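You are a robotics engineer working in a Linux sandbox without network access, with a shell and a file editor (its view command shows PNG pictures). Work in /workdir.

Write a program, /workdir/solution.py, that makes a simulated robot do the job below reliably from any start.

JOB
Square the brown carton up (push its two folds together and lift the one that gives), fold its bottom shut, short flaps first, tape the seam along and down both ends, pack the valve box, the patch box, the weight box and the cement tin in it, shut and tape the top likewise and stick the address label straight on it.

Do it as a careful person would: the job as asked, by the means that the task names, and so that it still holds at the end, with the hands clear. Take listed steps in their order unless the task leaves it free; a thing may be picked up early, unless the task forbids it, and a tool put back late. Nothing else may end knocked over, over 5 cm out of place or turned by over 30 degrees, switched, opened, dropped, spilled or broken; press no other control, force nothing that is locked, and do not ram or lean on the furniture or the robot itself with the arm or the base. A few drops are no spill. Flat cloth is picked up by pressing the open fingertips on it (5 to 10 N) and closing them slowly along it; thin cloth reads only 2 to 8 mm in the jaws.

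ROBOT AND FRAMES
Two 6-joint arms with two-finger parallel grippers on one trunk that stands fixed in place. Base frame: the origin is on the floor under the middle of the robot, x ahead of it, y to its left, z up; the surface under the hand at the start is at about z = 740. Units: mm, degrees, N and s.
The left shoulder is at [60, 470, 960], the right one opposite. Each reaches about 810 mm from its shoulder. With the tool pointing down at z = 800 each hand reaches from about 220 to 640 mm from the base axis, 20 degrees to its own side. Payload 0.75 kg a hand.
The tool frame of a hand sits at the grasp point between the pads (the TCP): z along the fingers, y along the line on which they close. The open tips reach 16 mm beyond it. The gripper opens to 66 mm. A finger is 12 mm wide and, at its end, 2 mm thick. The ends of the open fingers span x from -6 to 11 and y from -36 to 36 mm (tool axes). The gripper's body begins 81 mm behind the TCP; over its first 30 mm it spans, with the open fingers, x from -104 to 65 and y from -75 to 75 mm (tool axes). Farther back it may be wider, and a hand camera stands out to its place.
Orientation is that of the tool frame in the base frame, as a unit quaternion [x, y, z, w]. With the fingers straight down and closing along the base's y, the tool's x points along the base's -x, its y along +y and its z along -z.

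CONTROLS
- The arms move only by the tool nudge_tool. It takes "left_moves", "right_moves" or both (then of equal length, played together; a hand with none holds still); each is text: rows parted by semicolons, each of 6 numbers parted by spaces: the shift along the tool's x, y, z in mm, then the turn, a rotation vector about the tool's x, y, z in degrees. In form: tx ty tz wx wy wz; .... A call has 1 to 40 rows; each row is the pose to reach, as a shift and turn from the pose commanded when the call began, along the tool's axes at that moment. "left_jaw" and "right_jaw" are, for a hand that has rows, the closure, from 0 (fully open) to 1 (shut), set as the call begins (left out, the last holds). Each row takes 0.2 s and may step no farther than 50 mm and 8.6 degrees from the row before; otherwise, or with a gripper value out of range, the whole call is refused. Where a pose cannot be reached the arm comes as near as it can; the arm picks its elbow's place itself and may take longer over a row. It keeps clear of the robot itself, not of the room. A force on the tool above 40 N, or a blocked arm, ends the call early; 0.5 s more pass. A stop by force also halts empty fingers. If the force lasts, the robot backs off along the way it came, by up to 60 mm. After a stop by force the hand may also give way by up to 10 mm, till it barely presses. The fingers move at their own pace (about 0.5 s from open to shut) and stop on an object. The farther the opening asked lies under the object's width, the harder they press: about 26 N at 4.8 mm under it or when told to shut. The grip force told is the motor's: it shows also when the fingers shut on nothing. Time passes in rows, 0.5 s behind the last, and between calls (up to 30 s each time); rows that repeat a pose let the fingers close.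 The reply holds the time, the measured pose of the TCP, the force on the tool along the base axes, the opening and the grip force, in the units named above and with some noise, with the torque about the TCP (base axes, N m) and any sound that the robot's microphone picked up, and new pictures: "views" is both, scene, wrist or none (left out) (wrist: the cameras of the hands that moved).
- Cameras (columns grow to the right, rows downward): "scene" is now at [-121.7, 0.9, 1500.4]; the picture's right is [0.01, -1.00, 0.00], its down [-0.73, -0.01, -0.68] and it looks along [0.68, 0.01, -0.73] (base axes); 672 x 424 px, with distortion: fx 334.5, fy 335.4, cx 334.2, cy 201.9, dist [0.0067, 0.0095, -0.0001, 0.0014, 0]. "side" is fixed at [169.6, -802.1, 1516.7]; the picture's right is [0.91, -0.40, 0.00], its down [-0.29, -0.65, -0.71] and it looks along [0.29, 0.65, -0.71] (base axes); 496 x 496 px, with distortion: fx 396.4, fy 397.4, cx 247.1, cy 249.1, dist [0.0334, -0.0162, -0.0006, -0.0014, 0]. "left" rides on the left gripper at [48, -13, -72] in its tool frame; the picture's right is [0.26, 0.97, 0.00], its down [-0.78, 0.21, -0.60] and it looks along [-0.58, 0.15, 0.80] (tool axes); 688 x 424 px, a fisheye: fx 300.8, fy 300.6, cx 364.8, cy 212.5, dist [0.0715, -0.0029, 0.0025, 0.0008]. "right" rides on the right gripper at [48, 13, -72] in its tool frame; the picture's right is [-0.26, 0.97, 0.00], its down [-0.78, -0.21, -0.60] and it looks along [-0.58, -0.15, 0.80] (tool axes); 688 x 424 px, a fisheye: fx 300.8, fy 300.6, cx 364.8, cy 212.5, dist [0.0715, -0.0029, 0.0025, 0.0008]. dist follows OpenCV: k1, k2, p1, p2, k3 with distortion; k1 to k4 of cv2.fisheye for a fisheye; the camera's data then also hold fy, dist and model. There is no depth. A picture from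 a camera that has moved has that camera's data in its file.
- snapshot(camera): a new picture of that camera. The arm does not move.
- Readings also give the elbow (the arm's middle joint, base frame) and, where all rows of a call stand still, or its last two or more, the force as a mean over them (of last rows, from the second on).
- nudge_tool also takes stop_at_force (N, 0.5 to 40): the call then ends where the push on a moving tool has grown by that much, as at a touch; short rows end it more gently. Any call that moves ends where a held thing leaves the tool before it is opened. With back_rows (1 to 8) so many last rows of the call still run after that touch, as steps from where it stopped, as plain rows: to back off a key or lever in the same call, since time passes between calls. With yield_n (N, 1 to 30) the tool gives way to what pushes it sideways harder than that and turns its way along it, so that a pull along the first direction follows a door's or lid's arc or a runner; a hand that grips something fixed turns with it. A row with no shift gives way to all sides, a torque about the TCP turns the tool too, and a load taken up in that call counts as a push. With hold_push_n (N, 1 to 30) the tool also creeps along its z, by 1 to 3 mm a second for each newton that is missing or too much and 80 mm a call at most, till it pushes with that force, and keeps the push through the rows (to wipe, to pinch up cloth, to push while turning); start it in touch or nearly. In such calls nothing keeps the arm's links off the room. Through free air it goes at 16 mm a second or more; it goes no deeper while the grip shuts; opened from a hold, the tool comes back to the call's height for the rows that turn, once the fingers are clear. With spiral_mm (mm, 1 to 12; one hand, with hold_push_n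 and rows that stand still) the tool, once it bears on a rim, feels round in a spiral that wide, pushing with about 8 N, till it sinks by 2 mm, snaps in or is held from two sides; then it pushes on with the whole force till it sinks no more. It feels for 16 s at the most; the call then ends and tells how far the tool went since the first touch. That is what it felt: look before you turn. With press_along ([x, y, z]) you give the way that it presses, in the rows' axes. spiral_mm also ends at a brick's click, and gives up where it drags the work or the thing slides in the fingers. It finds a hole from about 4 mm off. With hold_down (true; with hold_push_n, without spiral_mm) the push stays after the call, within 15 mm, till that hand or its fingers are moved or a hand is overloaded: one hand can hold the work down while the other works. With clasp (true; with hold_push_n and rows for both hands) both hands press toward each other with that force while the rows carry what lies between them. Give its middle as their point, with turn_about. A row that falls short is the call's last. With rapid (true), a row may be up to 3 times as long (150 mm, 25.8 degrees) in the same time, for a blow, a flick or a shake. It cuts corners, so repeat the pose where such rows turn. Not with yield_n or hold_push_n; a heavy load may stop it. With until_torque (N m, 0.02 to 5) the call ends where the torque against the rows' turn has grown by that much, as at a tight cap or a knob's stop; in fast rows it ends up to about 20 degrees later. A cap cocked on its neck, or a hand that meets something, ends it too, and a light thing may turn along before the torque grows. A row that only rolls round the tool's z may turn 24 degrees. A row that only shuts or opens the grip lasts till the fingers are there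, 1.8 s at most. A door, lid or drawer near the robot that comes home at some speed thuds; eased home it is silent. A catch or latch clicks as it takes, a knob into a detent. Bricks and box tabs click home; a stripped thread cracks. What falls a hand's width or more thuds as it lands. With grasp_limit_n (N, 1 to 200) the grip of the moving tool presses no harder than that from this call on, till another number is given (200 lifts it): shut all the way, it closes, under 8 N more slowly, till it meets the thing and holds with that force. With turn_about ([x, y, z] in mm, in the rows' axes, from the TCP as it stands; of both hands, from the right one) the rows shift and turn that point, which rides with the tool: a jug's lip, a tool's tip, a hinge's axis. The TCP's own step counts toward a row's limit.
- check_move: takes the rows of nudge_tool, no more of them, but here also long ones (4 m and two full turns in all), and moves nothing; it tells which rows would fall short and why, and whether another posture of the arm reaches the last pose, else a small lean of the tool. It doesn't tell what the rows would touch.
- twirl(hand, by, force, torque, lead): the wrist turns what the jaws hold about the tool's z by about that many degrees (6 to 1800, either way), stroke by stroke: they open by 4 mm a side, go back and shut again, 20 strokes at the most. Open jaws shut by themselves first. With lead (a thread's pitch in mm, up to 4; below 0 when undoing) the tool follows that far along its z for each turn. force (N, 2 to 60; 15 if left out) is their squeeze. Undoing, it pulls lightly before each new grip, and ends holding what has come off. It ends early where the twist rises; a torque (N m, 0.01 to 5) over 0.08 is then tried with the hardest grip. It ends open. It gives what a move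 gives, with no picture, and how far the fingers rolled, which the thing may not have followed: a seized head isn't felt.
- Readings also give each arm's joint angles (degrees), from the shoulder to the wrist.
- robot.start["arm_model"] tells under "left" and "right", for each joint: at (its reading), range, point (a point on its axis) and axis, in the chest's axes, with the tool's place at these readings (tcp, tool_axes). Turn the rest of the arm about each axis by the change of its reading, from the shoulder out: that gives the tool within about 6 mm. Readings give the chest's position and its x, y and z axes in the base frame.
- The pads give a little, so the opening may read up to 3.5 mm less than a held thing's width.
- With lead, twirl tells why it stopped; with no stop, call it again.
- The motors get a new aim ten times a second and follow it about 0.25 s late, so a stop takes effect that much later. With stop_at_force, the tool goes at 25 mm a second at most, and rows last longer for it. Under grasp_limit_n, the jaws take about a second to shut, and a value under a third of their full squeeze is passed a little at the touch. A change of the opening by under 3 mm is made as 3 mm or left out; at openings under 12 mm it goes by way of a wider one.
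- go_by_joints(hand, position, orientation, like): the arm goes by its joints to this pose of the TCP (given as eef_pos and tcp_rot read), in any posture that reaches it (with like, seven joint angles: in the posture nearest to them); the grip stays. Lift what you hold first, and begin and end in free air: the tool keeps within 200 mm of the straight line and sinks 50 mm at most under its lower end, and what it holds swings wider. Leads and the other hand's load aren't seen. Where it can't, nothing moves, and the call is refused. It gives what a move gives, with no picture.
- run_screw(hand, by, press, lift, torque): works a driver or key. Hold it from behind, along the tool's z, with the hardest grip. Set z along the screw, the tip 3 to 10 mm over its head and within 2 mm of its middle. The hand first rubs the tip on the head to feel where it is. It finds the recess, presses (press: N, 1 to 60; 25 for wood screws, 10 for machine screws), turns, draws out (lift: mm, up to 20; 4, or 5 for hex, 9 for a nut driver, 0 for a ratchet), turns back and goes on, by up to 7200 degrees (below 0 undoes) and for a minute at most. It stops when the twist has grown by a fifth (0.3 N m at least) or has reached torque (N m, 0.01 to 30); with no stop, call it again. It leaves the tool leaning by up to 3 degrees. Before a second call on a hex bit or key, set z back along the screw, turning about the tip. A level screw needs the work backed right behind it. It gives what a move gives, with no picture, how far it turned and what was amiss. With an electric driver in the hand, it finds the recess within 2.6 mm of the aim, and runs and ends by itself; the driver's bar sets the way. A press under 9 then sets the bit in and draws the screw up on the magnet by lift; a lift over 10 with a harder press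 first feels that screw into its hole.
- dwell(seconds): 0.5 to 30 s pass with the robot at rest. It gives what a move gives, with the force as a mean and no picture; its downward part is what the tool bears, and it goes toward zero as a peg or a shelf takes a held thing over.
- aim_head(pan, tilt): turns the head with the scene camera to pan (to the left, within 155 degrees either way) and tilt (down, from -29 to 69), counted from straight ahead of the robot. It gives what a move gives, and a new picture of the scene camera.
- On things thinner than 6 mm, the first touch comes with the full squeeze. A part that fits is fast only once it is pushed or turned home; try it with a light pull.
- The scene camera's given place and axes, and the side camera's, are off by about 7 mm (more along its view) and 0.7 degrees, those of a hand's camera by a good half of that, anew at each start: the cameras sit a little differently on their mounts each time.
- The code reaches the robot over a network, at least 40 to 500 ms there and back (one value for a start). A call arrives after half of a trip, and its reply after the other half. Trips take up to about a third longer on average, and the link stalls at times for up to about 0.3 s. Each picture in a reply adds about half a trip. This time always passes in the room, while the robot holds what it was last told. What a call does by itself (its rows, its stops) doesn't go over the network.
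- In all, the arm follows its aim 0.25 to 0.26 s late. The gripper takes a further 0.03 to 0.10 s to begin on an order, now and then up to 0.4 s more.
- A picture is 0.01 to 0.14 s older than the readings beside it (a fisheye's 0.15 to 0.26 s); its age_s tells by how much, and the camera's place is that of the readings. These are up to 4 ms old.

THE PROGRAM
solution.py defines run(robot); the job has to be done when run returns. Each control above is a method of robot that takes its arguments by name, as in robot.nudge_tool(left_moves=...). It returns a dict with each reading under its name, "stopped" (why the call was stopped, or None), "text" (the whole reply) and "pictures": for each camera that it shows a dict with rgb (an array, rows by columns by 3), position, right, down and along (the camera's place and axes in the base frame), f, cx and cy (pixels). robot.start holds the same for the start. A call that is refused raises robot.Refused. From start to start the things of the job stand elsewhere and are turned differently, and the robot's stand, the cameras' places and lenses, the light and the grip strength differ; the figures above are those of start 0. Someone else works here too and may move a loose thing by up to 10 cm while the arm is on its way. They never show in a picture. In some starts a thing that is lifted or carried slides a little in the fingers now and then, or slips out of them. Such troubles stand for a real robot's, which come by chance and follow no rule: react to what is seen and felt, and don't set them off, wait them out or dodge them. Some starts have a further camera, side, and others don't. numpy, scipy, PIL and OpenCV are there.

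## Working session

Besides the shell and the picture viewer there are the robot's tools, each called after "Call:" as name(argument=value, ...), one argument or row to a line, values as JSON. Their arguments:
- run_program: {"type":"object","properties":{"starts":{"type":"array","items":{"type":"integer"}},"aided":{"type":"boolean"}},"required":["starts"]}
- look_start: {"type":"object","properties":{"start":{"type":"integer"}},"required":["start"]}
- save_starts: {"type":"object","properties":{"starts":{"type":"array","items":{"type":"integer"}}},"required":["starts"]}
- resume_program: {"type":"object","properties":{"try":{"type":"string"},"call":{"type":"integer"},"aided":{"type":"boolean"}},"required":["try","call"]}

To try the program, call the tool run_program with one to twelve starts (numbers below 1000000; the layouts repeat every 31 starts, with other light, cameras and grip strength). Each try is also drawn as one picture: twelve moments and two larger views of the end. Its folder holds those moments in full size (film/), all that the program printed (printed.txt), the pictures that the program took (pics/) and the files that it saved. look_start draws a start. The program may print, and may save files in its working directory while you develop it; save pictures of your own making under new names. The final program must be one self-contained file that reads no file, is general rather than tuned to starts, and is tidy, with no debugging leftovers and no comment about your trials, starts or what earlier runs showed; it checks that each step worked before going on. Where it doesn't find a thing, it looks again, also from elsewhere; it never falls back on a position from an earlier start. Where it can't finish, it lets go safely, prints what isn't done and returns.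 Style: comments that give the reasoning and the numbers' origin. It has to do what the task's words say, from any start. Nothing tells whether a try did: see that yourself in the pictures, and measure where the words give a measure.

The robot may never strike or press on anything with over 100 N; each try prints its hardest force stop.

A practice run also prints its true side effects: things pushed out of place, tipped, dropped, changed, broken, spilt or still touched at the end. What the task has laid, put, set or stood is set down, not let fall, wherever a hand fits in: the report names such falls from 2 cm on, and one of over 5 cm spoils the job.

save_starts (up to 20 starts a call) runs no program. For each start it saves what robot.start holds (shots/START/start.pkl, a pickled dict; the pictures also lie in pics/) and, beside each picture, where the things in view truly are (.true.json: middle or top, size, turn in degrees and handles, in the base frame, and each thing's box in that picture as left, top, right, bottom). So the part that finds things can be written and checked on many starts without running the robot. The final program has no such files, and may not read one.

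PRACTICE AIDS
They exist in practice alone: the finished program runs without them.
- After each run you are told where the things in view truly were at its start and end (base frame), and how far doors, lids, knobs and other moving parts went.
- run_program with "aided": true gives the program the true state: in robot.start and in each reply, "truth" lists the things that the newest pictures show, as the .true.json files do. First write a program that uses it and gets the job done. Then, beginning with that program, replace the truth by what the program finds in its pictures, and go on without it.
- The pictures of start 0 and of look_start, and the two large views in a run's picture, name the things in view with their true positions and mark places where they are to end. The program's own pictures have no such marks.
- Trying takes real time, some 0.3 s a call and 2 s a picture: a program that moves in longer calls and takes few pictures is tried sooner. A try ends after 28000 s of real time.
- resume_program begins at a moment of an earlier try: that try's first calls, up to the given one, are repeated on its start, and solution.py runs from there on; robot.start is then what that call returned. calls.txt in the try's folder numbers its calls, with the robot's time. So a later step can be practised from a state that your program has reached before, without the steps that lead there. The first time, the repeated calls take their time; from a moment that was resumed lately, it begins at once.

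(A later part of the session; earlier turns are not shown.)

```bash
cd /workdir && cp solution.py final_139.py && rm -rf src_139 && cp -r src src_139
```

```text
(no output)
```

Call:
run_program(
  starts=[104,105,106,107,108,109],
)

```text
start 104: the program ran to its end; ended at 1378 s after 635 calls; force stops 0; side effects: none; picture: runs/139_start104/film.png
truly, at the start (base frame, mm): valve box middle [335.0, 0.0, 761.0], turned -4.0 degrees; brown carton inside top [395.0, -215.0, 828.0], turned -90.0 degrees; patch box middle [365.0, 148.0, 756.0], turned 102.0 degrees; weight box middle [491.0, 142.0, 757.0], turned 89.0 degrees; cement tin middle [418.0, -26.0, 766.0], turned 93.0 degrees; address label middle [555.0, 30.0, 815.0], turned -90.0 degrees; brown carton left bottom flap middle [350.0, -180.0, 749.0], turned to 0.0 degrees (shut 90.0, open 0.0); brown carton front bottom flap middle [346.0, -215.0, 742.0], turned to 0.0 degrees (shut 90.0, open 0.0); brown carton left wall middle [440.0, -180.0, 749.0], turned to 2.0 degrees (shut 90.0, open 0.0); brown carton back bottom flap middle [346.0, -385.0, 752.0], turned to 0.0 degrees (shut 90.0, open 0.0); brown carton left top flap middle [530.0, -180.0, 749.0], turned to 0.0 degrees (shut 90.0, open 0.0); spare tape roll middle [470.0, 250.0, 764.0], turned -90.0 degrees; brown carton front top flap middle [534.0, -215.0, 742.0], turned to 0.0 degrees (shut 90.0, open 0.0); brown carton back wall middle [440.0, -385.0, 752.0], turned to 178.0 degrees (shut 90.0, open 0.0); label feeder middle [581.0, 30.0, 777.0], turned -90.0 degrees; brown carton back top flap middle [534.0, -385.0, 752.0], turned to 0.0 degrees (shut 90.0, open 0.0)
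truly, at the end (base frame, mm): brown carton middle [470.0, -143.0, 792.0], turned -55.0 degrees; valve box middle [453.0, -218.0, 768.0], turned -53.0 degrees; brown carton inside top [399.0, -193.0, 748.0], turned -55.0 degrees; patch box middle [337.0, -184.0, 763.0], turned 116.0 degrees; weight box middle [413.0, -145.0, 764.0], turned 127.0 degrees; cement tin middle [389.0, -259.0, 773.0], turned 111.0 degrees; address label middle [442.0, -169.0, 845.0], turned -144.0 degrees; brown carton right top flap middle [445.0, -260.0, 839.0], turned to 90.0 degrees (shut 90.0, open 0.0); brown carton back top flap middle [366.0, -222.0, 843.0], turned to 90.1 degrees (shut 90.0, open 0.0); brown carton front top flap middle [435.0, -168.0, 843.0], turned to 90.3 degrees (shut 90.0, open 0.0); brown carton right wall middle [471.0, -295.0, 792.0], turned to 88.3 degrees (shut 90.0, open 0.0); brown carton left top flap middle [356.0, -130.0, 839.0], turned to 90.0 degrees (shut 90.0, open 0.0)
truly, parts that move: brown carton left bottom flap turns from 90 (shut) to 0 (open) degrees: 0 at the start, 0 to 113.7 on the way, 89.7 at the end; brown carton front bottom flap turns from 90 (shut) to 0 (open) degrees: 0 at the start, 0 to 90.3 on the way, 90 at the end; brown carton left wall turns from 90 (shut) to 0 (open) degrees: 2 at the start, 2 to 135 on the way, 88.3 at the end; brown carton back bottom flap turns from 90 (shut) to 0 (open) degrees: 0 at the start, -1.5 to 90.3 on the way, 90 at the end; brown carton left top flap turns from 90 (shut) to 0 (open) degrees: 0 at the start, 0 to 117.1 on the way, 90 at the end; brown carton front top flap turns from 90 (shut) to 0 (open) degrees: 0 at the start, -2 to 90.3 on the way, 90.3 at the end; brown carton back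 wall turns from 90 (shut) to 0 (open) degrees: 178 at the start, 45 to 178 on the way, 91.7 at the end; brown carton back top flap turns from 90 (shut) to 0 (open) degrees: 0 at the start, 0 to 90.3 on the way, 90.1 at the end
Done: the carton is packed, taped and labelled.

start 105: the program ran to its end; ended at 1345 s after 654 calls; force stops 0; side effects: none; picture: runs/139_start105/film.png
truly, at the start (base frame, mm): brown carton middle [440.0, -115.0, 742.0], turned -90.0 degrees; valve box middle [302.0, 89.0, 761.0], turned -119.0 degrees; brown carton inside top [395.0, -115.0, 828.0], turned -90.0 degrees; patch box middle [333.0, 238.0, 756.0], turned -150.0 degrees; weight box middle [464.0, 136.0, 757.0], turned 27.0 degrees; cement tin middle [464.0, 49.0, 766.0], turned -126.0 degrees; address label middle [555.0, 130.0, 815.0], turned -90.0 degrees; spare tape roll middle [470.0, 350.0, 764.0], turned -90.0 degrees; label feeder middle [581.0, 130.0, 777.0], turned -90.0 degrees; brown carton left bottom flap middle [350.0, -80.0, 749.0], turned to 0.0 degrees (shut 90.0, open 0.0); brown carton front bottom flap middle [346.0, -115.0, 742.0], turned to 0.0 degrees (shut 90.0, open 0.0); brown carton left wall middle [440.0, -80.0, 749.0], turned to 2.0 degrees (shut 90.0, open 0.0); brown carton back bottom flap middle [346.0, -285.0, 752.0], turned to 0.0 degrees (shut 90.0, open 0.0); brown carton back wall middle [440.0, -285.0, 752.0], turned to 178.0 degrees (shut 90.0, open 0.0); brown carton right bottom flap middle [350.0, -320.0, 745.0], turned to -0.0 degrees (shut 90.0, open 0.0); brown carton left top flap middle [530.0, -80.0, 749.0], turned to 0.0 degrees (shut 90.0, open 0.0)
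truly, at the end (base frame, mm): brown carton middle [463.0, -131.0, 792.0], turned -52.0 degrees; valve box middle [462.0, -202.0, 768.0], turned -55.0 degrees; brown carton inside top [394.0, -184.0, 748.0], turned -52.0 degrees; patch box middle [343.0, -175.0, 763.0], turned 129.0 degrees; weight box middle [407.0, -133.0, 764.0], turned 128.0 degrees; cement tin middle [400.0, -253.0, 773.0], turned -88.0 degrees; address label middle [434.0, -163.0, 845.0], turned -142.0 degrees; brown carton right top flap middle [443.0, -249.0, 839.0], turned to 90.0 degrees (shut 90.0, open 0.0); brown carton back top flap middle [362.0, -214.0, 843.0], turned to 90.1 degrees (shut 90.0, open 0.0); brown carton front top flap middle [429.0, -157.0, 843.0], turned to 90.3 degrees (shut 90.0, open 0.0); brown carton right wall middle [470.0, -282.0, 792.0], turned to 88.5 degrees (shut 90.0, open 0.0); brown carton left top flap middle [348.0, -123.0, 839.0], turned to 90.0 degrees (shut 90.0, open 0.0)
truly, parts that move: brown carton left bottom flap turns from 90 (shut) to 0 (open) degrees: 0 at the start, 0 to 112.9 on the way, 89.7 at the end; brown carton front bottom flap turns from 90 (shut) to 0 (open) degrees: 0 at the start, 0 to 90.3 on the way, 90 at the end; brown carton left wall turns from 90 (shut) to 0 (open) degrees: 2 at the start, 2 to 132.8 on the way, 88.5 at the end; brown carton back bottom flap turns from 90 (shut) to 0 (open) degrees: 0 at the start, -0.9 to 90.3 on the way, 90 at the end; brown carton back wall turns from 90 (shut) to 0 (open) degrees: 178 at the start, 47.2 to 178 on the way, 91.5 at the end; brown carton right bottom flap turns from 90 (shut) to 0 (open) degrees: -0 at the start, -0 to 121.8 on the way, 89.7 at the end; brown carton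 left top flap turns from 90 (shut) to 0 (open) degrees: 0 at the start, 0 to 113.8 on the way, 90 at the end; brown carton right wall turns from 90 (shut) to 0 (open) degrees: 2 at the start, 2 to 132.8 on the way, 88.5 at the end
Trying again, as the patch box isn't in the jaws.
Done: the carton is packed, taped and labelled.

start 106: the program ran to its end; ended at 857 s after 420 calls; force stops 0; side effects: none; picture: runs/139_start106/film.png
truly, at the start (base frame, mm): brown carton middle [464.0, -141.0, 742.0], turned -74.0 degrees; valve box middle [385.0, 56.0, 761.0], turned 6.0 degrees; brown carton inside top [421.0, -152.0, 828.0], turned -74.0 degrees; patch box middle [348.0, 145.0, 756.0], turned -147.0 degrees; weight box middle [456.0, 178.0, 757.0], turned -136.0 degrees; cement tin middle [481.0, 59.0, 766.0], turned -95.0 degrees; address label middle [607.0, 96.0, 815.0], turned -101.0 degrees; brown carton left bottom flap middle [368.0, -131.0, 749.0], turned to 0.0 degrees (shut 90.0, open 0.0); brown carton front bottom flap middle [374.0, -166.0, 742.0], turned to 0.0 degrees (shut 90.0, open 0.0); brown carton left wall middle [455.0, -107.0, 749.0], turned to 2.0 degrees (shut 90.0, open 0.0); brown carton back bottom flap middle [419.0, -329.0, 752.0], turned to 0.0 degrees (shut 90.0, open 0.0); brown carton left top flap middle [542.0, -83.0, 749.0], turned to 0.0 degrees (shut 90.0, open 0.0); brown carton front top flap middle [555.0, -115.0, 742.0], turned to 0.0 degrees (shut 90.0, open 0.0); brown carton back wall middle [510.0, -304.0, 752.0], turned to 178.0 degrees (shut 90.0, open 0.0); spare tape roll middle [520.0, 300.0, 764.0], turned -90.0 degrees; label feeder middle [632.0, 91.0, 777.0], turned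 -101.0 degrees
truly, at the end (base frame, mm): brown carton middle [351.0, -229.0, 876.0], turned -45.0 degrees; valve box middle [359.0, 319.0, 761.0], turned 45.0 degrees; brown carton inside top [413.0, -168.0, 921.0], turned -45.0 degrees; patch box middle [404.0, 240.0, 756.0], turned -135.0 degrees; weight box middle [456.0, 178.0, 757.0], turned -136.0 degrees; cement tin middle [508.0, 124.0, 766.0], turned -96.0 degrees; address label middle [607.0, 96.0, 815.0], turned -101.0 degrees; brown carton right bottom flap middle [470.0, -225.0, 925.0], turned to 88.2 degrees (shut 90.0, open 0.0); brown carton front bottom flap middle [376.0, -205.0, 953.0], turned to 52.9 degrees (shut 90.0, open 0.0); brown carton back bottom flap middle [452.0, -133.0, 953.0], turned to 53.1 degrees (shut 90.0, open 0.0); brown carton right wall middle [500.0, -256.0, 876.0], turned to 89.0 degrees (shut 90.0, open 0.0); brown carton left bottom flap middle [358.0, -114.0, 925.0], turned to 88.2 degrees (shut 90.0, open 0.0); brown carton back wall middle [477.0, -109.0, 876.0], turned to 91.0 degrees (shut 90.0, open 0.0); brown carton right top flap middle [500.0, -256.0, 787.0], turned to -0.1 degrees (shut 90.0, open 0.0)
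truly, parts that move: brown carton left bottom flap turns from 90 (shut) to 0 (open) degrees: 0 at the start, 0 to 114.4 on the way, 88.2 at the end; brown carton front bottom flap turns from 90 (shut) to 0 (open) degrees: 0 at the start, -1.5 to 90.3 on the way, 52.9 at the end; brown carton left wall turns from 90 (shut) to 0 (open) degrees: 2 at the start, 2 to 133.1 on the way, 89 at the end; brown carton back bottom flap turns from 90 (shut) to 0 (open) degrees: 0 at the start, -1.7 to 90.3 on the way, 53.1 at the end; brown carton left top flap turns from 90 (shut) to 0 (open) degrees: 0 at the start, 0 to 0 on the way, -0 at the end; brown carton front top flap turns from 90 (shut) to 0 (open) degrees: 0 at the start, -0.8 to 1.6 on the way, 1.5 at the end; brown carton back wall turns from 90 (shut) to 0 (open) degrees: 178 at the start, 46.9 to 178 on the way, 91 at the end; brown carton back top flap turns from 90 (shut) to 0 (open) degrees: 0 at the start, 0 to 2.7 on the way, 0.5 at the end
Trying again, as the right arm can't reach [ 651. -439. 1060.].
Trying again, as the right arm can't reach [ 650. -440. 1061.].
Trying again, as the right arm can't reach [ 652. -440. 1062.].
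Trying again, as the right arm can't reach [ 651. -439. 1060.].
Trying again, as the right arm can't reach [ 652. -441. 1063.].
Stopped, as the right arm can't reach [ 652. -440. 1062.]. Not done: tape the bottom; put the gun back and check the bottom's tape; turn the carton over; pack the valve box; pack the patch box; pack the weight box; pack the cement tin; slide the carton back; fold the top's short flaps; fold the top's long flaps; tape the top; put the gun back and check the top's tape; stick the label on; check the label.

start 107: the program ran to its end; ended at 1233 s after 621 calls; force stops 0; side effects: none; picture: runs/139_start107/film.png
truly, at the start (base frame, mm): valve box middle [325.0, -37.0, 761.0], turned 101.0 degrees; brown carton inside top [432.0, -209.0, 828.0], turned -119.0 degrees; patch box middle [315.0, 192.0, 756.0], turned -40.0 degrees; weight box middle [439.0, 145.0, 757.0], turned 173.0 degrees; cement tin middle [499.0, 67.0, 766.0], turned -121.0 degrees; address label middle [602.0, 46.0, 815.0], turned -83.0 degrees; brown carton back bottom flap middle [307.0, -334.0, 752.0], turned to 0.0 degrees (shut 90.0, open 0.0); brown carton back wall middle [390.0, -379.0, 752.0], turned to 178.0 degrees (shut 90.0, open 0.0); brown carton front bottom flap middle [388.0, -185.0, 742.0], turned to 0.0 degrees (shut 90.0, open 0.0); brown carton left bottom flap middle [408.0, -156.0, 749.0], turned to 0.0 degrees (shut 90.0, open 0.0); brown carton left wall middle [487.0, -199.0, 749.0], turned to 2.0 degrees (shut 90.0, open 0.0); brown carton right bottom flap middle [294.0, -367.0, 745.0], turned to -0.0 degrees (shut 90.0, open 0.0); brown carton right wall middle [373.0, -410.0, 745.0], turned to 2.0 degrees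 (shut 90.0, open 0.0); brown carton back top flap middle [472.0, -424.0, 752.0], turned to 0.0 degrees (shut 90.0, open 0.0); brown carton front top flap middle [553.0, -275.0, 742.0], turned to 0.0 degrees (shut 90.0, open 0.0); brown carton left top flap middle [567.0, -242.0, 749.0], turned to 0.0 degrees (shut 90.0, open 0.0)
truly, at the end (base frame, mm): brown carton middle [456.0, -140.0, 792.0], turned -52.0 degrees; valve box middle [449.0, -214.0, 768.0], turned 124.0 degrees; brown carton inside top [388.0, -193.0, 748.0], turned -52.0 degrees; patch box middle [336.0, -192.0, 763.0], turned -52.0 degrees; weight box middle [395.0, -138.0, 764.0], turned 127.0 degrees; cement tin middle [393.0, -265.0, 773.0], turned -137.0 degrees; address label middle [420.0, -170.0, 845.0], turned -143.0 degrees; brown carton right top flap middle [436.0, -256.0, 839.0], turned to 90.0 degrees (shut 90.0, open 0.0); brown carton back top flap middle [354.0, -221.0, 843.0], turned to 90.1 degrees (shut 90.0, open 0.0); brown carton front top flap middle [422.0, -167.0, 843.0], turned to 90.3 degrees (shut 90.0, open 0.0); brown carton right wall middle [463.0, -290.0, 792.0], turned to 89.4 degrees (shut 90.0, open 0.0)
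truly, parts that move: brown carton back bottom flap turns from 90 (shut) to 0 (open) degrees: 0 at the start, 0 to 90.3 on the way, 90 at the end; brown carton back wall turns from 90 (shut) to 0 (open) degrees: 178 at the start, 47.1 to 178 on the way, 90.6 at the end; brown carton front bottom flap turns from 90 (shut) to 0 (open) degrees: 0 at the start, 0 to 90.3 on the way, 90 at the end; brown carton left bottom flap turns from 90 (shut) to 0 (open) degrees: 0 at the start, 0 to 114.9 on the way, 89.7 at the end; brown carton left wall turns from 90 (shut) to 0 (open) degrees: 2 at the start, 2 to 132.9 on the way, 89.4 at the end; brown carton right bottom flap turns from 90 (shut) to 0 (open) degrees: -0 at the start, -0 to 119.8 on the way, 89.7 at the end; brown carton right wall turns from 90 (shut) to 0 (open) degrees: 2 at the start, 2 to 132.9 on the way, 89.4 at the end; brown carton back top flap turns from 90 (shut) to 0 (open) degrees: 0 at the start, 0 to 90.3 on the way, 90.1 at the end
Trying again, as a finger has landed on the valve box.
Done: the carton is packed, taped and labelled.

start 108: the program ran to its end; ended at 1231 s after 611 calls; force stops 0; side effects: none; picture: runs/139_start108/film.png
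truly, at the start (base frame, mm): brown carton middle [440.0, -165.0, 742.0], turned -90.0 degrees; valve box middle [332.0, 98.0, 761.0], turned 149.0 degrees; brown carton inside top [395.0, -165.0, 828.0], turned -90.0 degrees; patch box middle [349.0, 224.0, 756.0], turned -69.0 degrees; weight box middle [436.0, 134.0, 757.0], turned 83.0 degrees; cement tin middle [445.0, 50.0, 766.0], turned -90.0 degrees; address label middle [555.0, 80.0, 815.0], turned -90.0 degrees; brown carton back wall middle [440.0, -335.0, 752.0], turned to 178.0 degrees (shut 90.0, open 0.0); brown carton back bottom flap middle [346.0, -335.0, 752.0], turned to 0.0 degrees (shut 90.0, open 0.0); brown carton left wall middle [440.0, -130.0, 749.0], turned to 2.0 degrees (shut 90.0, open 0.0); brown carton front bottom flap middle [346.0, -165.0, 742.0], turned to 0.0 degrees (shut 90.0, open 0.0); brown carton right wall middle [440.0, -370.0, 745.0], turned to 2.0 degrees (shut 90.0, open 0.0); brown carton left bottom flap middle [350.0, -130.0, 749.0], turned to 0.0 degrees (shut 90.0, open 0.0); brown carton back top flap middle [534.0, -335.0, 752.0], turned to 0.0 degrees (shut 90.0, open 0.0); brown carton front top flap middle [534.0, -165.0, 742.0], turned to 0.0 degrees (shut 90.0, open 0.0); brown carton right bottom flap middle [350.0, -370.0, 745.0], turned to -0.0 degrees (shut 90.0, open 0.0)
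truly, at the end (base frame, mm): brown carton middle [474.0, -120.0, 792.0], turned -49.0 degrees; valve box middle [482.0, -192.0, 768.0], turned 123.0 degrees; brown carton inside top [408.0, -177.0, 748.0], turned -49.0 degrees; patch box middle [353.0, -173.0, 763.0], turned 132.0 degrees; weight box middle [407.0, -120.0, 764.0], turned 135.0 degrees; cement tin middle [418.0, -240.0, 773.0], turned -94.0 degrees; address label middle [443.0, -151.0, 845.0], turned -138.0 degrees; brown carton right top flap middle [460.0, -234.0, 839.0], turned to 90.0 degrees (shut 90.0, open 0.0); brown carton back top flap middle [373.0, -203.0, 843.0], turned to 90.1 degrees (shut 90.0, open 0.0); brown carton front top flap middle [441.0, -148.0, 843.0], turned to 90.3 degrees (shut 90.0, open 0.0); brown carton right wall middle [487.0, -268.0, 792.0], turned to 91.0 degrees (shut 90.0, open 0.0); brown carton left top flap middle [355.0, -117.0, 839.0], turned to 90.0 degrees (shut 90.0, open 0.0)
truly, parts that move: brown carton back wall turns from 90 (shut) to 0 (open) degrees: 178 at the start, 47.7 to 178 on the way, 89 at the end; brown carton back bottom flap turns from 90 (shut) to 0 (open) degrees: 0 at the start, -1.5 to 90.3 on the way, 90 at the end; brown carton left wall turns from 90 (shut) to 0 (open) degrees: 2 at the start, 2 to 132.3 on the way, 91 at the end; brown carton front bottom flap turns from 90 (shut) to 0 (open) degrees: 0 at the start, -1.5 to 90.3 on the way, 90 at the end; brown carton right wall turns from 90 (shut) to 0 (open) degrees: 2 at the start, 2 to 132.3 on the way, 91 at the end; brown carton left bottom flap turns from 90 (shut) to 0 (open) degrees: 0 at the start, 0 to 111.3 on the way, 89.7 at the end; brown carton back top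 flap turns from 90 (shut) to 0 (open) degrees: 0 at the start, 0 to 90.3 on the way, 90.1 at the end; brown carton front top flap turns from 90 (shut) to 0 (open) degrees: 0 at the start, -2.2 to 90.3 on the way, 90.3 at the end
Done: the carton is packed, taped and labelled.

start 109: the program ran to its end; ended at 1548 s after 752 calls; force stops 0; side effects: none; picture: runs/139_start109/film.png
truly, at the start (base frame, mm): brown carton middle [490.0, -165.0, 742.0], turned -90.0 degrees; valve box middle [415.0, 45.0, 761.0], turned -94.0 degrees; brown carton inside top [445.0, -165.0, 828.0], turned -90.0 degrees; patch box middle [386.0, 183.0, 756.0], turned -46.0 degrees; weight box middle [568.0, 193.0, 757.0], turned -43.0 degrees; cement tin middle [505.0, 10.0, 766.0], turned -160.0 degrees; address label middle [605.0, 80.0, 815.0], turned -90.0 degrees; brown carton back wall middle [490.0, -335.0, 752.0], turned to 178.0 degrees (shut 90.0, open 0.0); brown carton back bottom flap middle [396.0, -335.0, 752.0], turned to 0.0 degrees (shut 90.0, open 0.0); brown carton front bottom flap middle [396.0, -165.0, 742.0], turned to 0.0 degrees (shut 90.0, open 0.0); brown carton left bottom flap middle [400.0, -130.0, 749.0], turned to 0.0 degrees (shut 90.0, open 0.0); brown carton left wall middle [490.0, -130.0, 749.0], turned to 2.0 degrees (shut 90.0, open 0.0); brown carton back top flap middle [584.0, -335.0, 752.0], turned to 0.0 degrees (shut 90.0, open 0.0); brown carton front top flap middle [584.0, -165.0, 742.0], turned to 0.0 degrees (shut 90.0, open 0.0); brown carton left top flap middle [580.0, -130.0, 749.0], turned to 0.0 degrees (shut 90.0, open 0.0); spare tape roll middle [520.0, 300.0, 764.0], turned -90.0 degrees
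truly, at the end (base frame, mm): brown carton middle [476.0, -121.0, 792.0], turned -54.0 degrees; valve box middle [473.0, -198.0, 768.0], turned -55.0 degrees; brown carton inside top [406.0, -173.0, 748.0], turned -54.0 degrees; patch box middle [357.0, -176.0, 763.0], turned -51.0 degrees; weight box middle [415.0, -120.0, 764.0], turned -53.0 degrees; cement tin middle [405.0, -239.0, 773.0], turned 137.0 degrees; address label middle [444.0, -155.0, 845.0], turned -143.0 degrees; brown carton right top flap middle [453.0, -239.0, 839.0], turned to 90.0 degrees (shut 90.0, open 0.0); brown carton back top flap middle [375.0, -204.0, 843.0], turned to 90.1 degrees (shut 90.0, open 0.0); brown carton front top flap middle [441.0, -147.0, 843.0], turned to 90.3 degrees (shut 90.0, open 0.0); brown carton right wall middle [480.0, -273.0, 792.0], turned to 87.8 degrees (shut 90.0, open 0.0)
truly, parts that move: brown carton back wall turns from 90 (shut) to 0 (open) degrees: 178 at the start, 45 to 178 on the way, 92.2 at the end; brown carton back bottom flap turns from 90 (shut) to 0 (open) degrees: 0 at the start, 0 to 90.3 on the way, 90 at the end; brown carton front bottom flap turns from 90 (shut) to 0 (open) degrees: 0 at the start, 0 to 90.3 on the way, 90 at the end; brown carton left bottom flap turns from 90 (shut) to 0 (open) degrees: 0 at the start, 0 to 111 on the way, 89.7 at the end; brown carton left wall turns from 90 (shut) to 0 (open) degrees: 2 at the start, 2 to 135 on the way, 87.8 at the end; brown carton back top flap turns from 90 (shut) to 0 (open) degrees: 0 at the start, 0 to 90.3 on the way, 90.1 at the end; brown carton front top flap turns from 90 (shut) to 0 (open) degrees: 0 at the start, -0.7 to 90.3 on the way, 90.3 at the end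; brown carton left top flap turns from 90 (shut) to 0 (open) degrees: 0 at the start, 0 to 114.5 on the way, 90 at the end
Done: the carton is packed, taped and labelled.
```

```bash
cd /workdir; ls runs/139_start106 runs/139_start106/pics | head -150 | tr '\n' ' '; cut -c1-170 runs/139_start106/calls.txt | sed -n '195,300p'
```

```text
runs/139_start106: calls.txt film film.png pics printed.txt solution.py  runs/139_start106/pics: 000_left.json 000_left.png 000_right.json 000_right.png 000_scene.json 000_scene.png 000_side.json 000_side.png 004_left.json 004_left.png 006_right.json 006_right.png 008_left.json 008_left.png 009_right.json 009_right.png 010_scene.json 010_scene.png 011_scene.json 011_scene.png 012_scene.json 012_scene.png 013_scene.json 013_scene.png 014_scene.json 014_scene.png 015_scene.json 015_scene.png 016_scene.json 016_scene.png 017_scene.json 017_scene.png 019_left.json 019_left.png 020_right.json 020_right.png 023_left.json 023_left.png 024_right.json 024_right.png 027_left.json 027_left.png 028_right.json 028_right.png 031_left.json 031_left.png 032_right.json 032_right.png 035_left.json 035_left.png 036_right.json 036_right.png 038_left.json 038_left.png 039_right.json 039_right.png 044_scene.json 044_scene.png 045_scene.json 045_scene.png 047_scene.json 047_scene.png 049_scene.json 049_scene.png 051_scene.json 051_scene.png 053_scene.json 053_scene.png 055_scene.json 055_scene.png 059_left.json 059_left.png 080_left.json 080_left.png 100_left.json 100_left.png 120_scene.json 120_scene.png 129_scene.json 129_scene.png 139_scene.json 139_scene.png 174_scene.json 174_scene.png 187_scene.json 187_scene.png 190_scene.json 190_scene.png 202_scene.json 202_scene.png 240_scene.json 240_scene.png 244_right.json 244_right.png 247_right.json 247_right.png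 257_right.json 257_right.png 261_right.json 261_right.png 275_scene.json 275_scene.png 277_scene.json 277_scene.png 281_right.json 281_right.png 284_right.json 284_right.png 294_right.json 294_right.png 298_right.json 298_right.png 312_scene.json 312_scene.png 314_scene.json 314_scene.png 318_right.json 318_right.png 321_right.json 321_right.png 330_right.json 330_right.png 335_right.json 335_right.png 348_scene.json 348_scene.png 350_scene.json 350_scene.png 354_right.json 354_right.png 357_right.json 357_right.png 366_right.json 366_right.png 371_right.json 371_right.png 384_scene.json 384_scene.png 386_scene.json 386_scene.png 390_right.json 195 441.6 s nudge_tool
196 444.9 s nudge_tool
197 446.5 s nudge_tool
198 448.4 s nudge_tool
199 451.0 s nudge_tool
200 453.7 s nudge_tool
201 454.9 s nudge_tool
202 459.8 s nudge_tool
203 461.8 s go_by_joints
204 466.9 s nudge_tool
205 468.1 s nudge_tool
206 471.3 s nudge_tool
207 473.4 s nudge_tool
208 476.2 s nudge_tool
209 476.5 s snapshot
210 478.5 s nudge_tool
211 482.6 s nudge_tool
212 484.1 s nudge_tool
213 484.4 s snapshot
214 487.4 s nudge_tool
215 488.6 s nudge_tool
216 489.0 s snapshot
217 490.9 s nudge_tool
218 492.1 s nudge_tool
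219 494.0 s nudge_tool
220 495.2 s nudge_tool
221 499.7 s nudge_tool
222 504.0 s nudge_tool
223 505.6 s nudge_tool
224 506.6 s nudge_tool
225 507.0 s snapshot
226 510.1 s nudge_tool
227 513.1 s nudge_tool
228 514.2 s nudge_tool
229 514.5 s snapshot
230 517.8 s nudge_tool
231 519.1 s nudge_tool
232 521.3 s nudge_tool
233 522.8 s nudge_tool
234 524.2 s nudge_tool
235 525.6 s nudge_tool
236 527.1 s nudge_tool
237 528.5 s nudge_tool
238 530.0 s nudge_tool
239 531.9 s nudge_tool
240 533.9 s nudge_tool
241 537.4 s nudge_tool
242 537.7 s snapshot
243 539.0 s nudge_tool
244 539.3 s snapshot
245 541.4 s nudge_tool
246 544.4 s nudge_tool
247 545.9 s nudge_tool
248 546.2 s snapshot
249 549.1 s nudge_tool
250 550.4 s nudge_tool
251 550.7 s snapshot
252 552.6 s nudge_tool
253 553.9 s nudge_tool
254 555.7 s nudge_tool
255 557.0 s nudge_tool
256 561.5 s nudge_tool
257 565.7 s nudge_tool
258 567.3 s nudge_tool
259 568.4 s nudge_tool
260 568.7 s snapshot
261 571.8 s nudge_tool
262 574.9 s nudge_tool
263 575.9 s nudge_tool
264 576.2 s snapshot
265 579.5 s nudge_tool
266 580.7 s nudge_tool
267 583.0 s nudge_tool
268 584.4 s nudge_tool
269 585.9 s nudge_tool
270 587.3 s nudge_tool
271 588.8 s nudge_tool
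272 590.3 s nudge_tool
273 591.8 s nudge_tool
274 593.9 s nudge_tool
275 595.8 s nudge_tool
276 599.1 s nudge_tool
277 599.5 s snapshot
278 600.8 s nudge_tool
279 601.1 s snapshot
280 603.2 s nudge_tool
281 606.4 s nudge_tool
282 607.8 s nudge_tool
283 608.1 s snapshot
284 611.0 s nudge_tool
285 612.3 s nudge_tool
286 612.7 s snapshot
287 614.6 s nudge_tool
288 615.9 s nudge_tool
289 617.8 s nudge_tool
290 619.0 s nudge_tool
291 623.6 s nudge_tool
292 627.9 s nudge_tool
293 629.6 s nudge_tool
294 630.6 s nudge_tool
295 631.0 s snapshot
296 634.0 s nudge_tool
297 637.1 s nudge_tool
298 638.2 s nudge_tool
299 638.5 s snapshot
300 641.9 s nudge_tool
```

View /workdir/runs/139_start106/film.png

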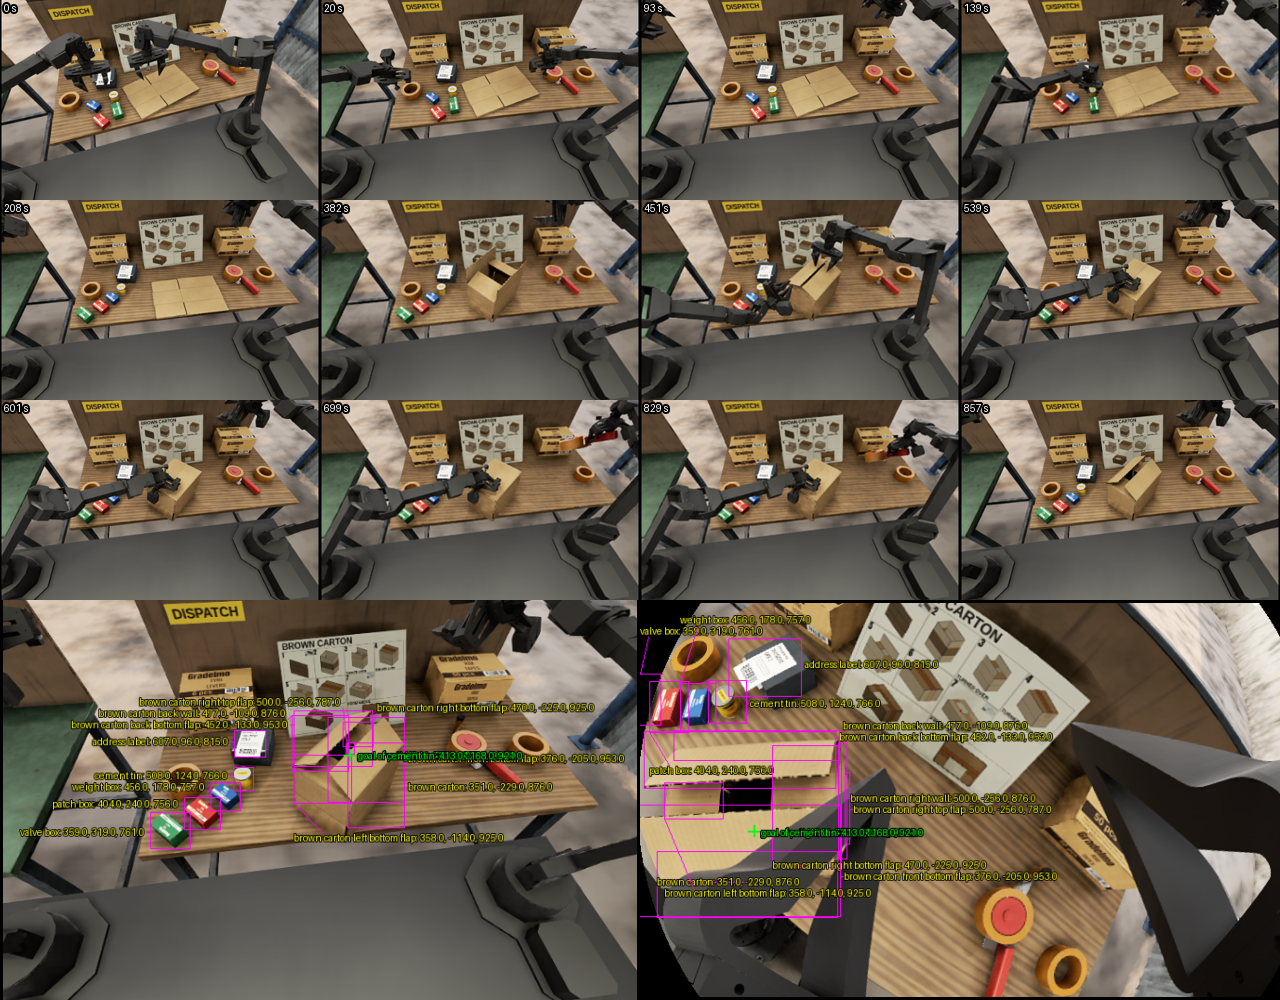

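```bash
cd /workdir && sed -n 1,260p src/h_job.py
```

```text
    # ------------------------------------------------------------ taping

    def see_gun(self, *views):
        """Looks for the gun lying as it should: in the given pictures, and then in the head's and the right hand's."""
        gun = next((gun for gun in map(find_gun, itertools.chain(views, self.bot.views(R, RIGHT_SPOTS[:2]))) if gun is not None), None)
        if gun is not None:
            self.note_gun(gun)
        return gun is not None

    def fetching_way(self, gun):
        """Straight to its place if there are reach and room for that, and else part of the way."""
        def margin(path):
            return min(ease(R, path), self.room.clearance(hand_balls(R, path, 50), skip=("gun",)))

        hands = list(itertools.product((0, 20, -20), (1, -1)))
        whole = max((fetching(gun, self.gun_home, along, *hand, extra) for along in (-270, -252, -234) for hand in hands for extra in (0, 360)),
                    key=lambda path: min(8, margin(path)))
        return whole if margin(whole) > 2 else max((pulling(gun, self.gun_home, *hand) for hand in hands), key=margin)

    def gun_is_home(self, mm=30):
        """The jaws may turn it by up to 12 degrees."""
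        return self.gun_home is None or np.all(gap(self.gun @ pose(GUN_CENTRE), self.gun_home @ pose(GUN_CENTRE)) < vec(mm, 20))

    def fetch_gun(self):
        """Makes sure that the gun lies where it belongs; it may have slipped out of the hand."""
        bot = self.bot
        for _ in range(4):
            gun = next((gun for gun in map(find_gun_anyhow, bot.views(R, RIGHT_SPOTS)) if gun is not None), None)
            if gun is None:
                break
            self.note_gun(gun)
            if self.gun_is_home():
                return
            bot.travel(R, self.fetching_way(gun))
            bot.grip({R: 50}, 3)
            closer = find_gun_anyhow(bot.see(R))
            self.note_gun(gun if closer is None else closer)
            path = self.fetching_way(self.gun)
            bot.travel(R, path)
            bot.settle(R)
            bot.move({R: path[1]}, mm=12)
            del self.room.solids["gun"]
            bot.grip({R: 0}, 7, grasp_limit_n=200)
            rep("tail", [R])  # dev
            if abs(bot.arm[R].width - 22) < 5:
                bot.move({R: path[2:]}, mm=12, deg=5)
            bot.grip({R: 50})
            bot.move({R: backed(bot.arm[R].aim, 90)}, mm=20)
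        raise Trouble("the tape gun can't be put in its place")

    def see_held_gun(self):
        """The gun shifts in the jaws under load, so its place in them is taken anew before each stretch."""
        bot, arm = self.bot, self.bot.arm[R]
        bot.grip({R: 0}, 1)
        view, model, fits = bot.see(R), held_gun_model(arm.pose), []
        for along in (-196, -208, -184):
            guesses = grid((37, 43, 49, 55), [0], [along], (-20, -14, -8, -2), range(-8, 13, 4))
            fits += [fit_edges([view], model, guess, (4, 0.7, 5, 5, 5), (24, 12, 6, 3)) for guess in guesses]
            x, support = max(fits, key=lambda f: f[1])
            log("held", x, "%.2f" % support, "w", arm.width, "roller", (inv(self.top) @ arm.pose @ inv(on_handle(*x)))[:3, 3])  # dev
            if support > 0.72:
                break
        if support < 0.58:
            raise Trouble("the tape gun isn't seen in the hand")
        self.hold = x
        arm.carry(placed(inv(on_handle(*x)), GUN_BALLS))

    def take_gun(self):
        bot, arm = self.bot, self.bot.arm[R]
        if "gun" not in self.room.solids:
            self.fetch_gun()
        for _ in range(3):
            before = self.gun
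            bot.travel(R, gun_path(before), 1)
            bot.grip({R: OPEN}, 2)
            if not self.see_gun(bot.see(R)):
                del self.room.solids["gun"]
                raise Trouble("the tape gun isn't seen")
            if gap(before, self.gun)[0] < 30:
                break
        # Its place is where it was first found, or where someone has put it since.
        if self.gun_home is None or not self.gun_is_home(42):
            self.gun_home = self.gun
        path = gun_path(self.gun)
        bot.travel(R, path[1:], 1)
        bot.settle(R)
        bot.move({R: path[2]}, mm=12)
        bot.settle(R)
        # A light grip lets the gun swing to its stop as it is lifted; only then is it gripped hard.
        bot.grip({R: 0}, 7, grasp_limit_n=14)
        if abs(arm.width - 22) > 5:
            raise Trouble("the tape gun's handle isn't in the jaws")
        del self.room.solids["gun"]
        self.hold = vec(48, 0, -194, -9)
        arm.carry(placed(inv(on_handle(*self.hold)), GUN_BALLS))
        bot.move({R: path[3]}, mm=12, rest=2)
        bot.grip({R: 0}, grasp_limit_n=200)
        self.see_held_gun()

    def put_gun_back(self):
        bot, arm = self.bot, self.bot.arm[R]
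        if arm.load is not None:
            if not self.holding_shut():
                bot.clear_off(L)
            with contextlib.suppress(Trouble):
                self.see_held_gun()
            path = laying_down(self.gun_home, self.hold)
            bot.travel(R, [shifted(path[0], 50 * Z)] + path, 1)
            bot.settle(R)
            for tool in path:
                bot.move({R: tool}, mm=8)
                if arm.lag(-Z) > 8:
                    break
            rep("laid", [R])  # dev
            arm.load = None
            bot.grip({R: OPEN})
            bot.move({R: backed(arm.aim, 90)}, mm=20)
        if self.gun_home is not None:
            self.fetch_gun()

    def roller(self):
        """Where the roller has got to on the carton."""
        return (inv(self.top) @ self.bot.arm[R].pose @ inv(on_handle(*self.hold)))[:3, 3]

    def roll(self, *stations, mm=8):
        """Takes the roller through stations (as for rolling). Tells whether tape was heard coming off."""
        bot, arm = self.bot, self.bot.arm[R]
        bot.heard.clear()
        bot.move({R: [rolling(self.top, *s) @ on_handle(*self.hold) for s in stations]}, mm=mm, deg=4)
        log(vec(*stations[-1]), "lag", self.top[:3, :3].T @ (arm.pose - arm.aim)[:3, 3], "at", self.roller(), arm.width, *self.bot.heard)  # dev
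        # As the handle twists in the jaws it pries them open, by 3 mm at some 15 degrees.
        if arm.width > arm.load_width + 3:
            raise Trouble("the tape gun has caught on something")
        return "rip" in bot.heard

    def grip_gives(self):
        return self.bot.arm[R].width > self.bot.arm[R].load_width + 0.5

    def overpressed(self, way):
        """The tape takes from 3 to 5 N on; at about twice that the carton slides. At the near end the joints'
        friction makes for 2 mm more of lag."""
        return self.bot.arm[R].lag(self.top[:3, :3] @ way) > 9 + 2 * (way[1] < 0) or self.grip_gives()

    def hover(self, *stations):
        self.roll(*stations, mm=16)
        self.bot.settle(R)
        self.see_held_gun()

    def at_far_end(self, along, height):
        """The station there. The more squarely the gun points at a wall, the harder it can press before it twists in
        the jaws; but low on the upright carton its roll would come down on the bench."""
        return -along, height, np.interp(self.top[2, 3] + height - TABLE, (66, 84), (150, 153))

    def at_near_end(self, along, height):
        """Here the hand would come down on the robot's stand, and the arm is nearly stretched. The bank lifts the
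        hand and keeps the handle's tail against the palm. Bank and swing may add up to 14 degrees; at 20 no tape takes."""
        for tilts in ((pitch, *tilt) for pitch in range(5, 20) for tilt in ((11, 8), (7, 12))):
            tools = [rolling(self.top, y, height, *tilts) @ on_handle(*self.hold) for y in (148, 125)]
            if ease(R, tools, 1) > 3 and all(ik(R, tool, self.bot.arm[R].q)[2] > BENT + 6 and self.bot.over_stand(R, tool) for tool in tools):
                break
        return along, height, *tilts

    def tape_wall(self, end, station, heights):
        """The tape takes in stretches of 20 mm. In each the roller presses harder step by step till that is heard,
        and the left hand pushes back against it; it stops if the carton slides. The gun's weight makes the arm sag.
        Where the grip gives first, the stretch gets a second go."""
        along, sag, wall, finished = 140, 6, 131, set()
        self.hover(station(148, heights[0] + sag))
        self.bot.shift({L: 8 * end * self.top[:3, 1]})
        for height in (height for height in np.repeat(heights, 2) if height not in finished):
            if self.grip_gives():
                along = 140
                self.hover(station(148, height + sag))
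            for _ in range(9):
                if self.roll(station(along, height + sag), mm=4):
                    wall = abs(self.roller()[1])
                    finished.add(height)
                    break
                if self.overpressed(-end * Y) or abs(self.roller()[1]) < wall - 5:
                    along += 2.5
                    break
                along, sag = along - 2.5, sag + np.clip(height - self.roller()[2], -2, 2)
            if not self.grip_gives():
                finished.add(height)

    def tape_along(self, height, stops):
        for along in stops:
            self.roll((along, height, 90))
            # It rolls freely with under 3 mm of lag.
            if self.bot.arm[R].lag(self.top[:3, 1]) > 8:
                raise Trouble("the roller is caught")

    def see_far_end(self):
        """The right hand's picture of the shut carton, and the carton's frame in it. That is within 2 mm of where this
        hand will find it, while the head's may be 8 mm off."""
        top = self.top
        view = self.bot.look_from(R, [at(top, (aside_by, -250, 190)) for aside_by in (0, -50, -100, -150)], at(top, -100 * Y))
        if view is None:
            raise Trouble("the carton's far end is out of reach")
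        x, support = max((fit_edges([view], shut_model(top), guess, (6, 6, 2, 3), (16, 8, 4, 2))
                          for guess in grid([0], (-8, 0, 8), [0], [2])), key=lambda f: f[1])
        log("far end", x, "%.2f" % support)  # dev
        return view, top @ level(*x) if support > 0.2 else top

    def hold_for_taping(self):
        if self.holding_shut():
            self.see_standing(SHUT, doubt=0)
        if not self.holding_shut():
            self.bot.back_off(L)
            self.see_flaps(SHUT, HALF_FOLDED[2])
            if self.shut:
                self.hold_shut()
            else:
                self.fold_long(begun=True)
        self.bot.move({L: holding_seam(self.top, -55)}, mm=8)

    def lay_tape(self):
        bot = self.bot
        if self.again:
            self.put_gun_back()
        bot.clear_off(R)
        self.hold_for_taping()
        top = self.top = at_level(self.see_far_end()[1], self.top[2, 3] - TABLE)
        self.take_gun()
        route = [(-200, 20, 135), (-150, -38, 153), (-113, 35, 90), (110, 0, 90), (148, -6, 19, 7, 12), (160, 110, 70)]
        bot.travel(R, [rolling(top, *s) @ on_handle(*self.hold) for s in route], 1)
        self.see_held_gun()
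        self.tape_wall(-1, self.at_far_end, TAPE_HEIGHTS[::-1])
        self.hover((-150, 5, 150), (-140, 38, 115), (-113, 35, 90))
        for height in range(14, -10, -2):
            if self.roll((-113, height, 90), mm=4) or self.overpressed(-Z):
                break
        height -= 4
        self.tape_along(height, (-113, -95, -35))
        # The roller holds the flaps while the left hand changes over.
        bot.shift({L: 110 * Z}, mm=15)
        bot.grip({L: 0}, 1)
        bot.travel(L, [holding_aside(top, 50), holding_aside(top, -40)])
        bot.move({L: holding_aside(top, -40)}, mm=8)
        self.tape_along(height, (35, 110))
        self.roll((120, 30, 85), (146, 20, 55), mm=12)
        self.tape_wall(1, self.at_near_end, TAPE_HEIGHTS)
        kt("taped")  # dev
        # Drawn away from the carton, the tape parts at the blade.
        self.roll((146, -24, 22), (158, 0, 50), (160, 110, 70), mm=12)
        bot.shift({L: 100 * Z}, mm=15)

    def tape_is_whole(self):
        """The head sees the top and the near end; the right hand looks at the far end, and at the top once more."""
        bot = self.bot
        bot.clear_off(L, R)
        self.see_standing(SHUT, HALF_FOLDED[2])
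        if not self.shut:
            return False
        spots = np.vstack([grid([0], np.linspace(-110, 110, 12), [2]), grid([0], (125, -125), (-12, -31))])
        marks = np.array([tape_marks(view, top, spots) for view, top in ((bot.see(), self.top), self.see_far_end())])
        log("tape", (100 * marks).round())  # dev
        return marks.max(0)[:12].min() > 0.04 and marks.max(0)[12:].min() > 0.2
```

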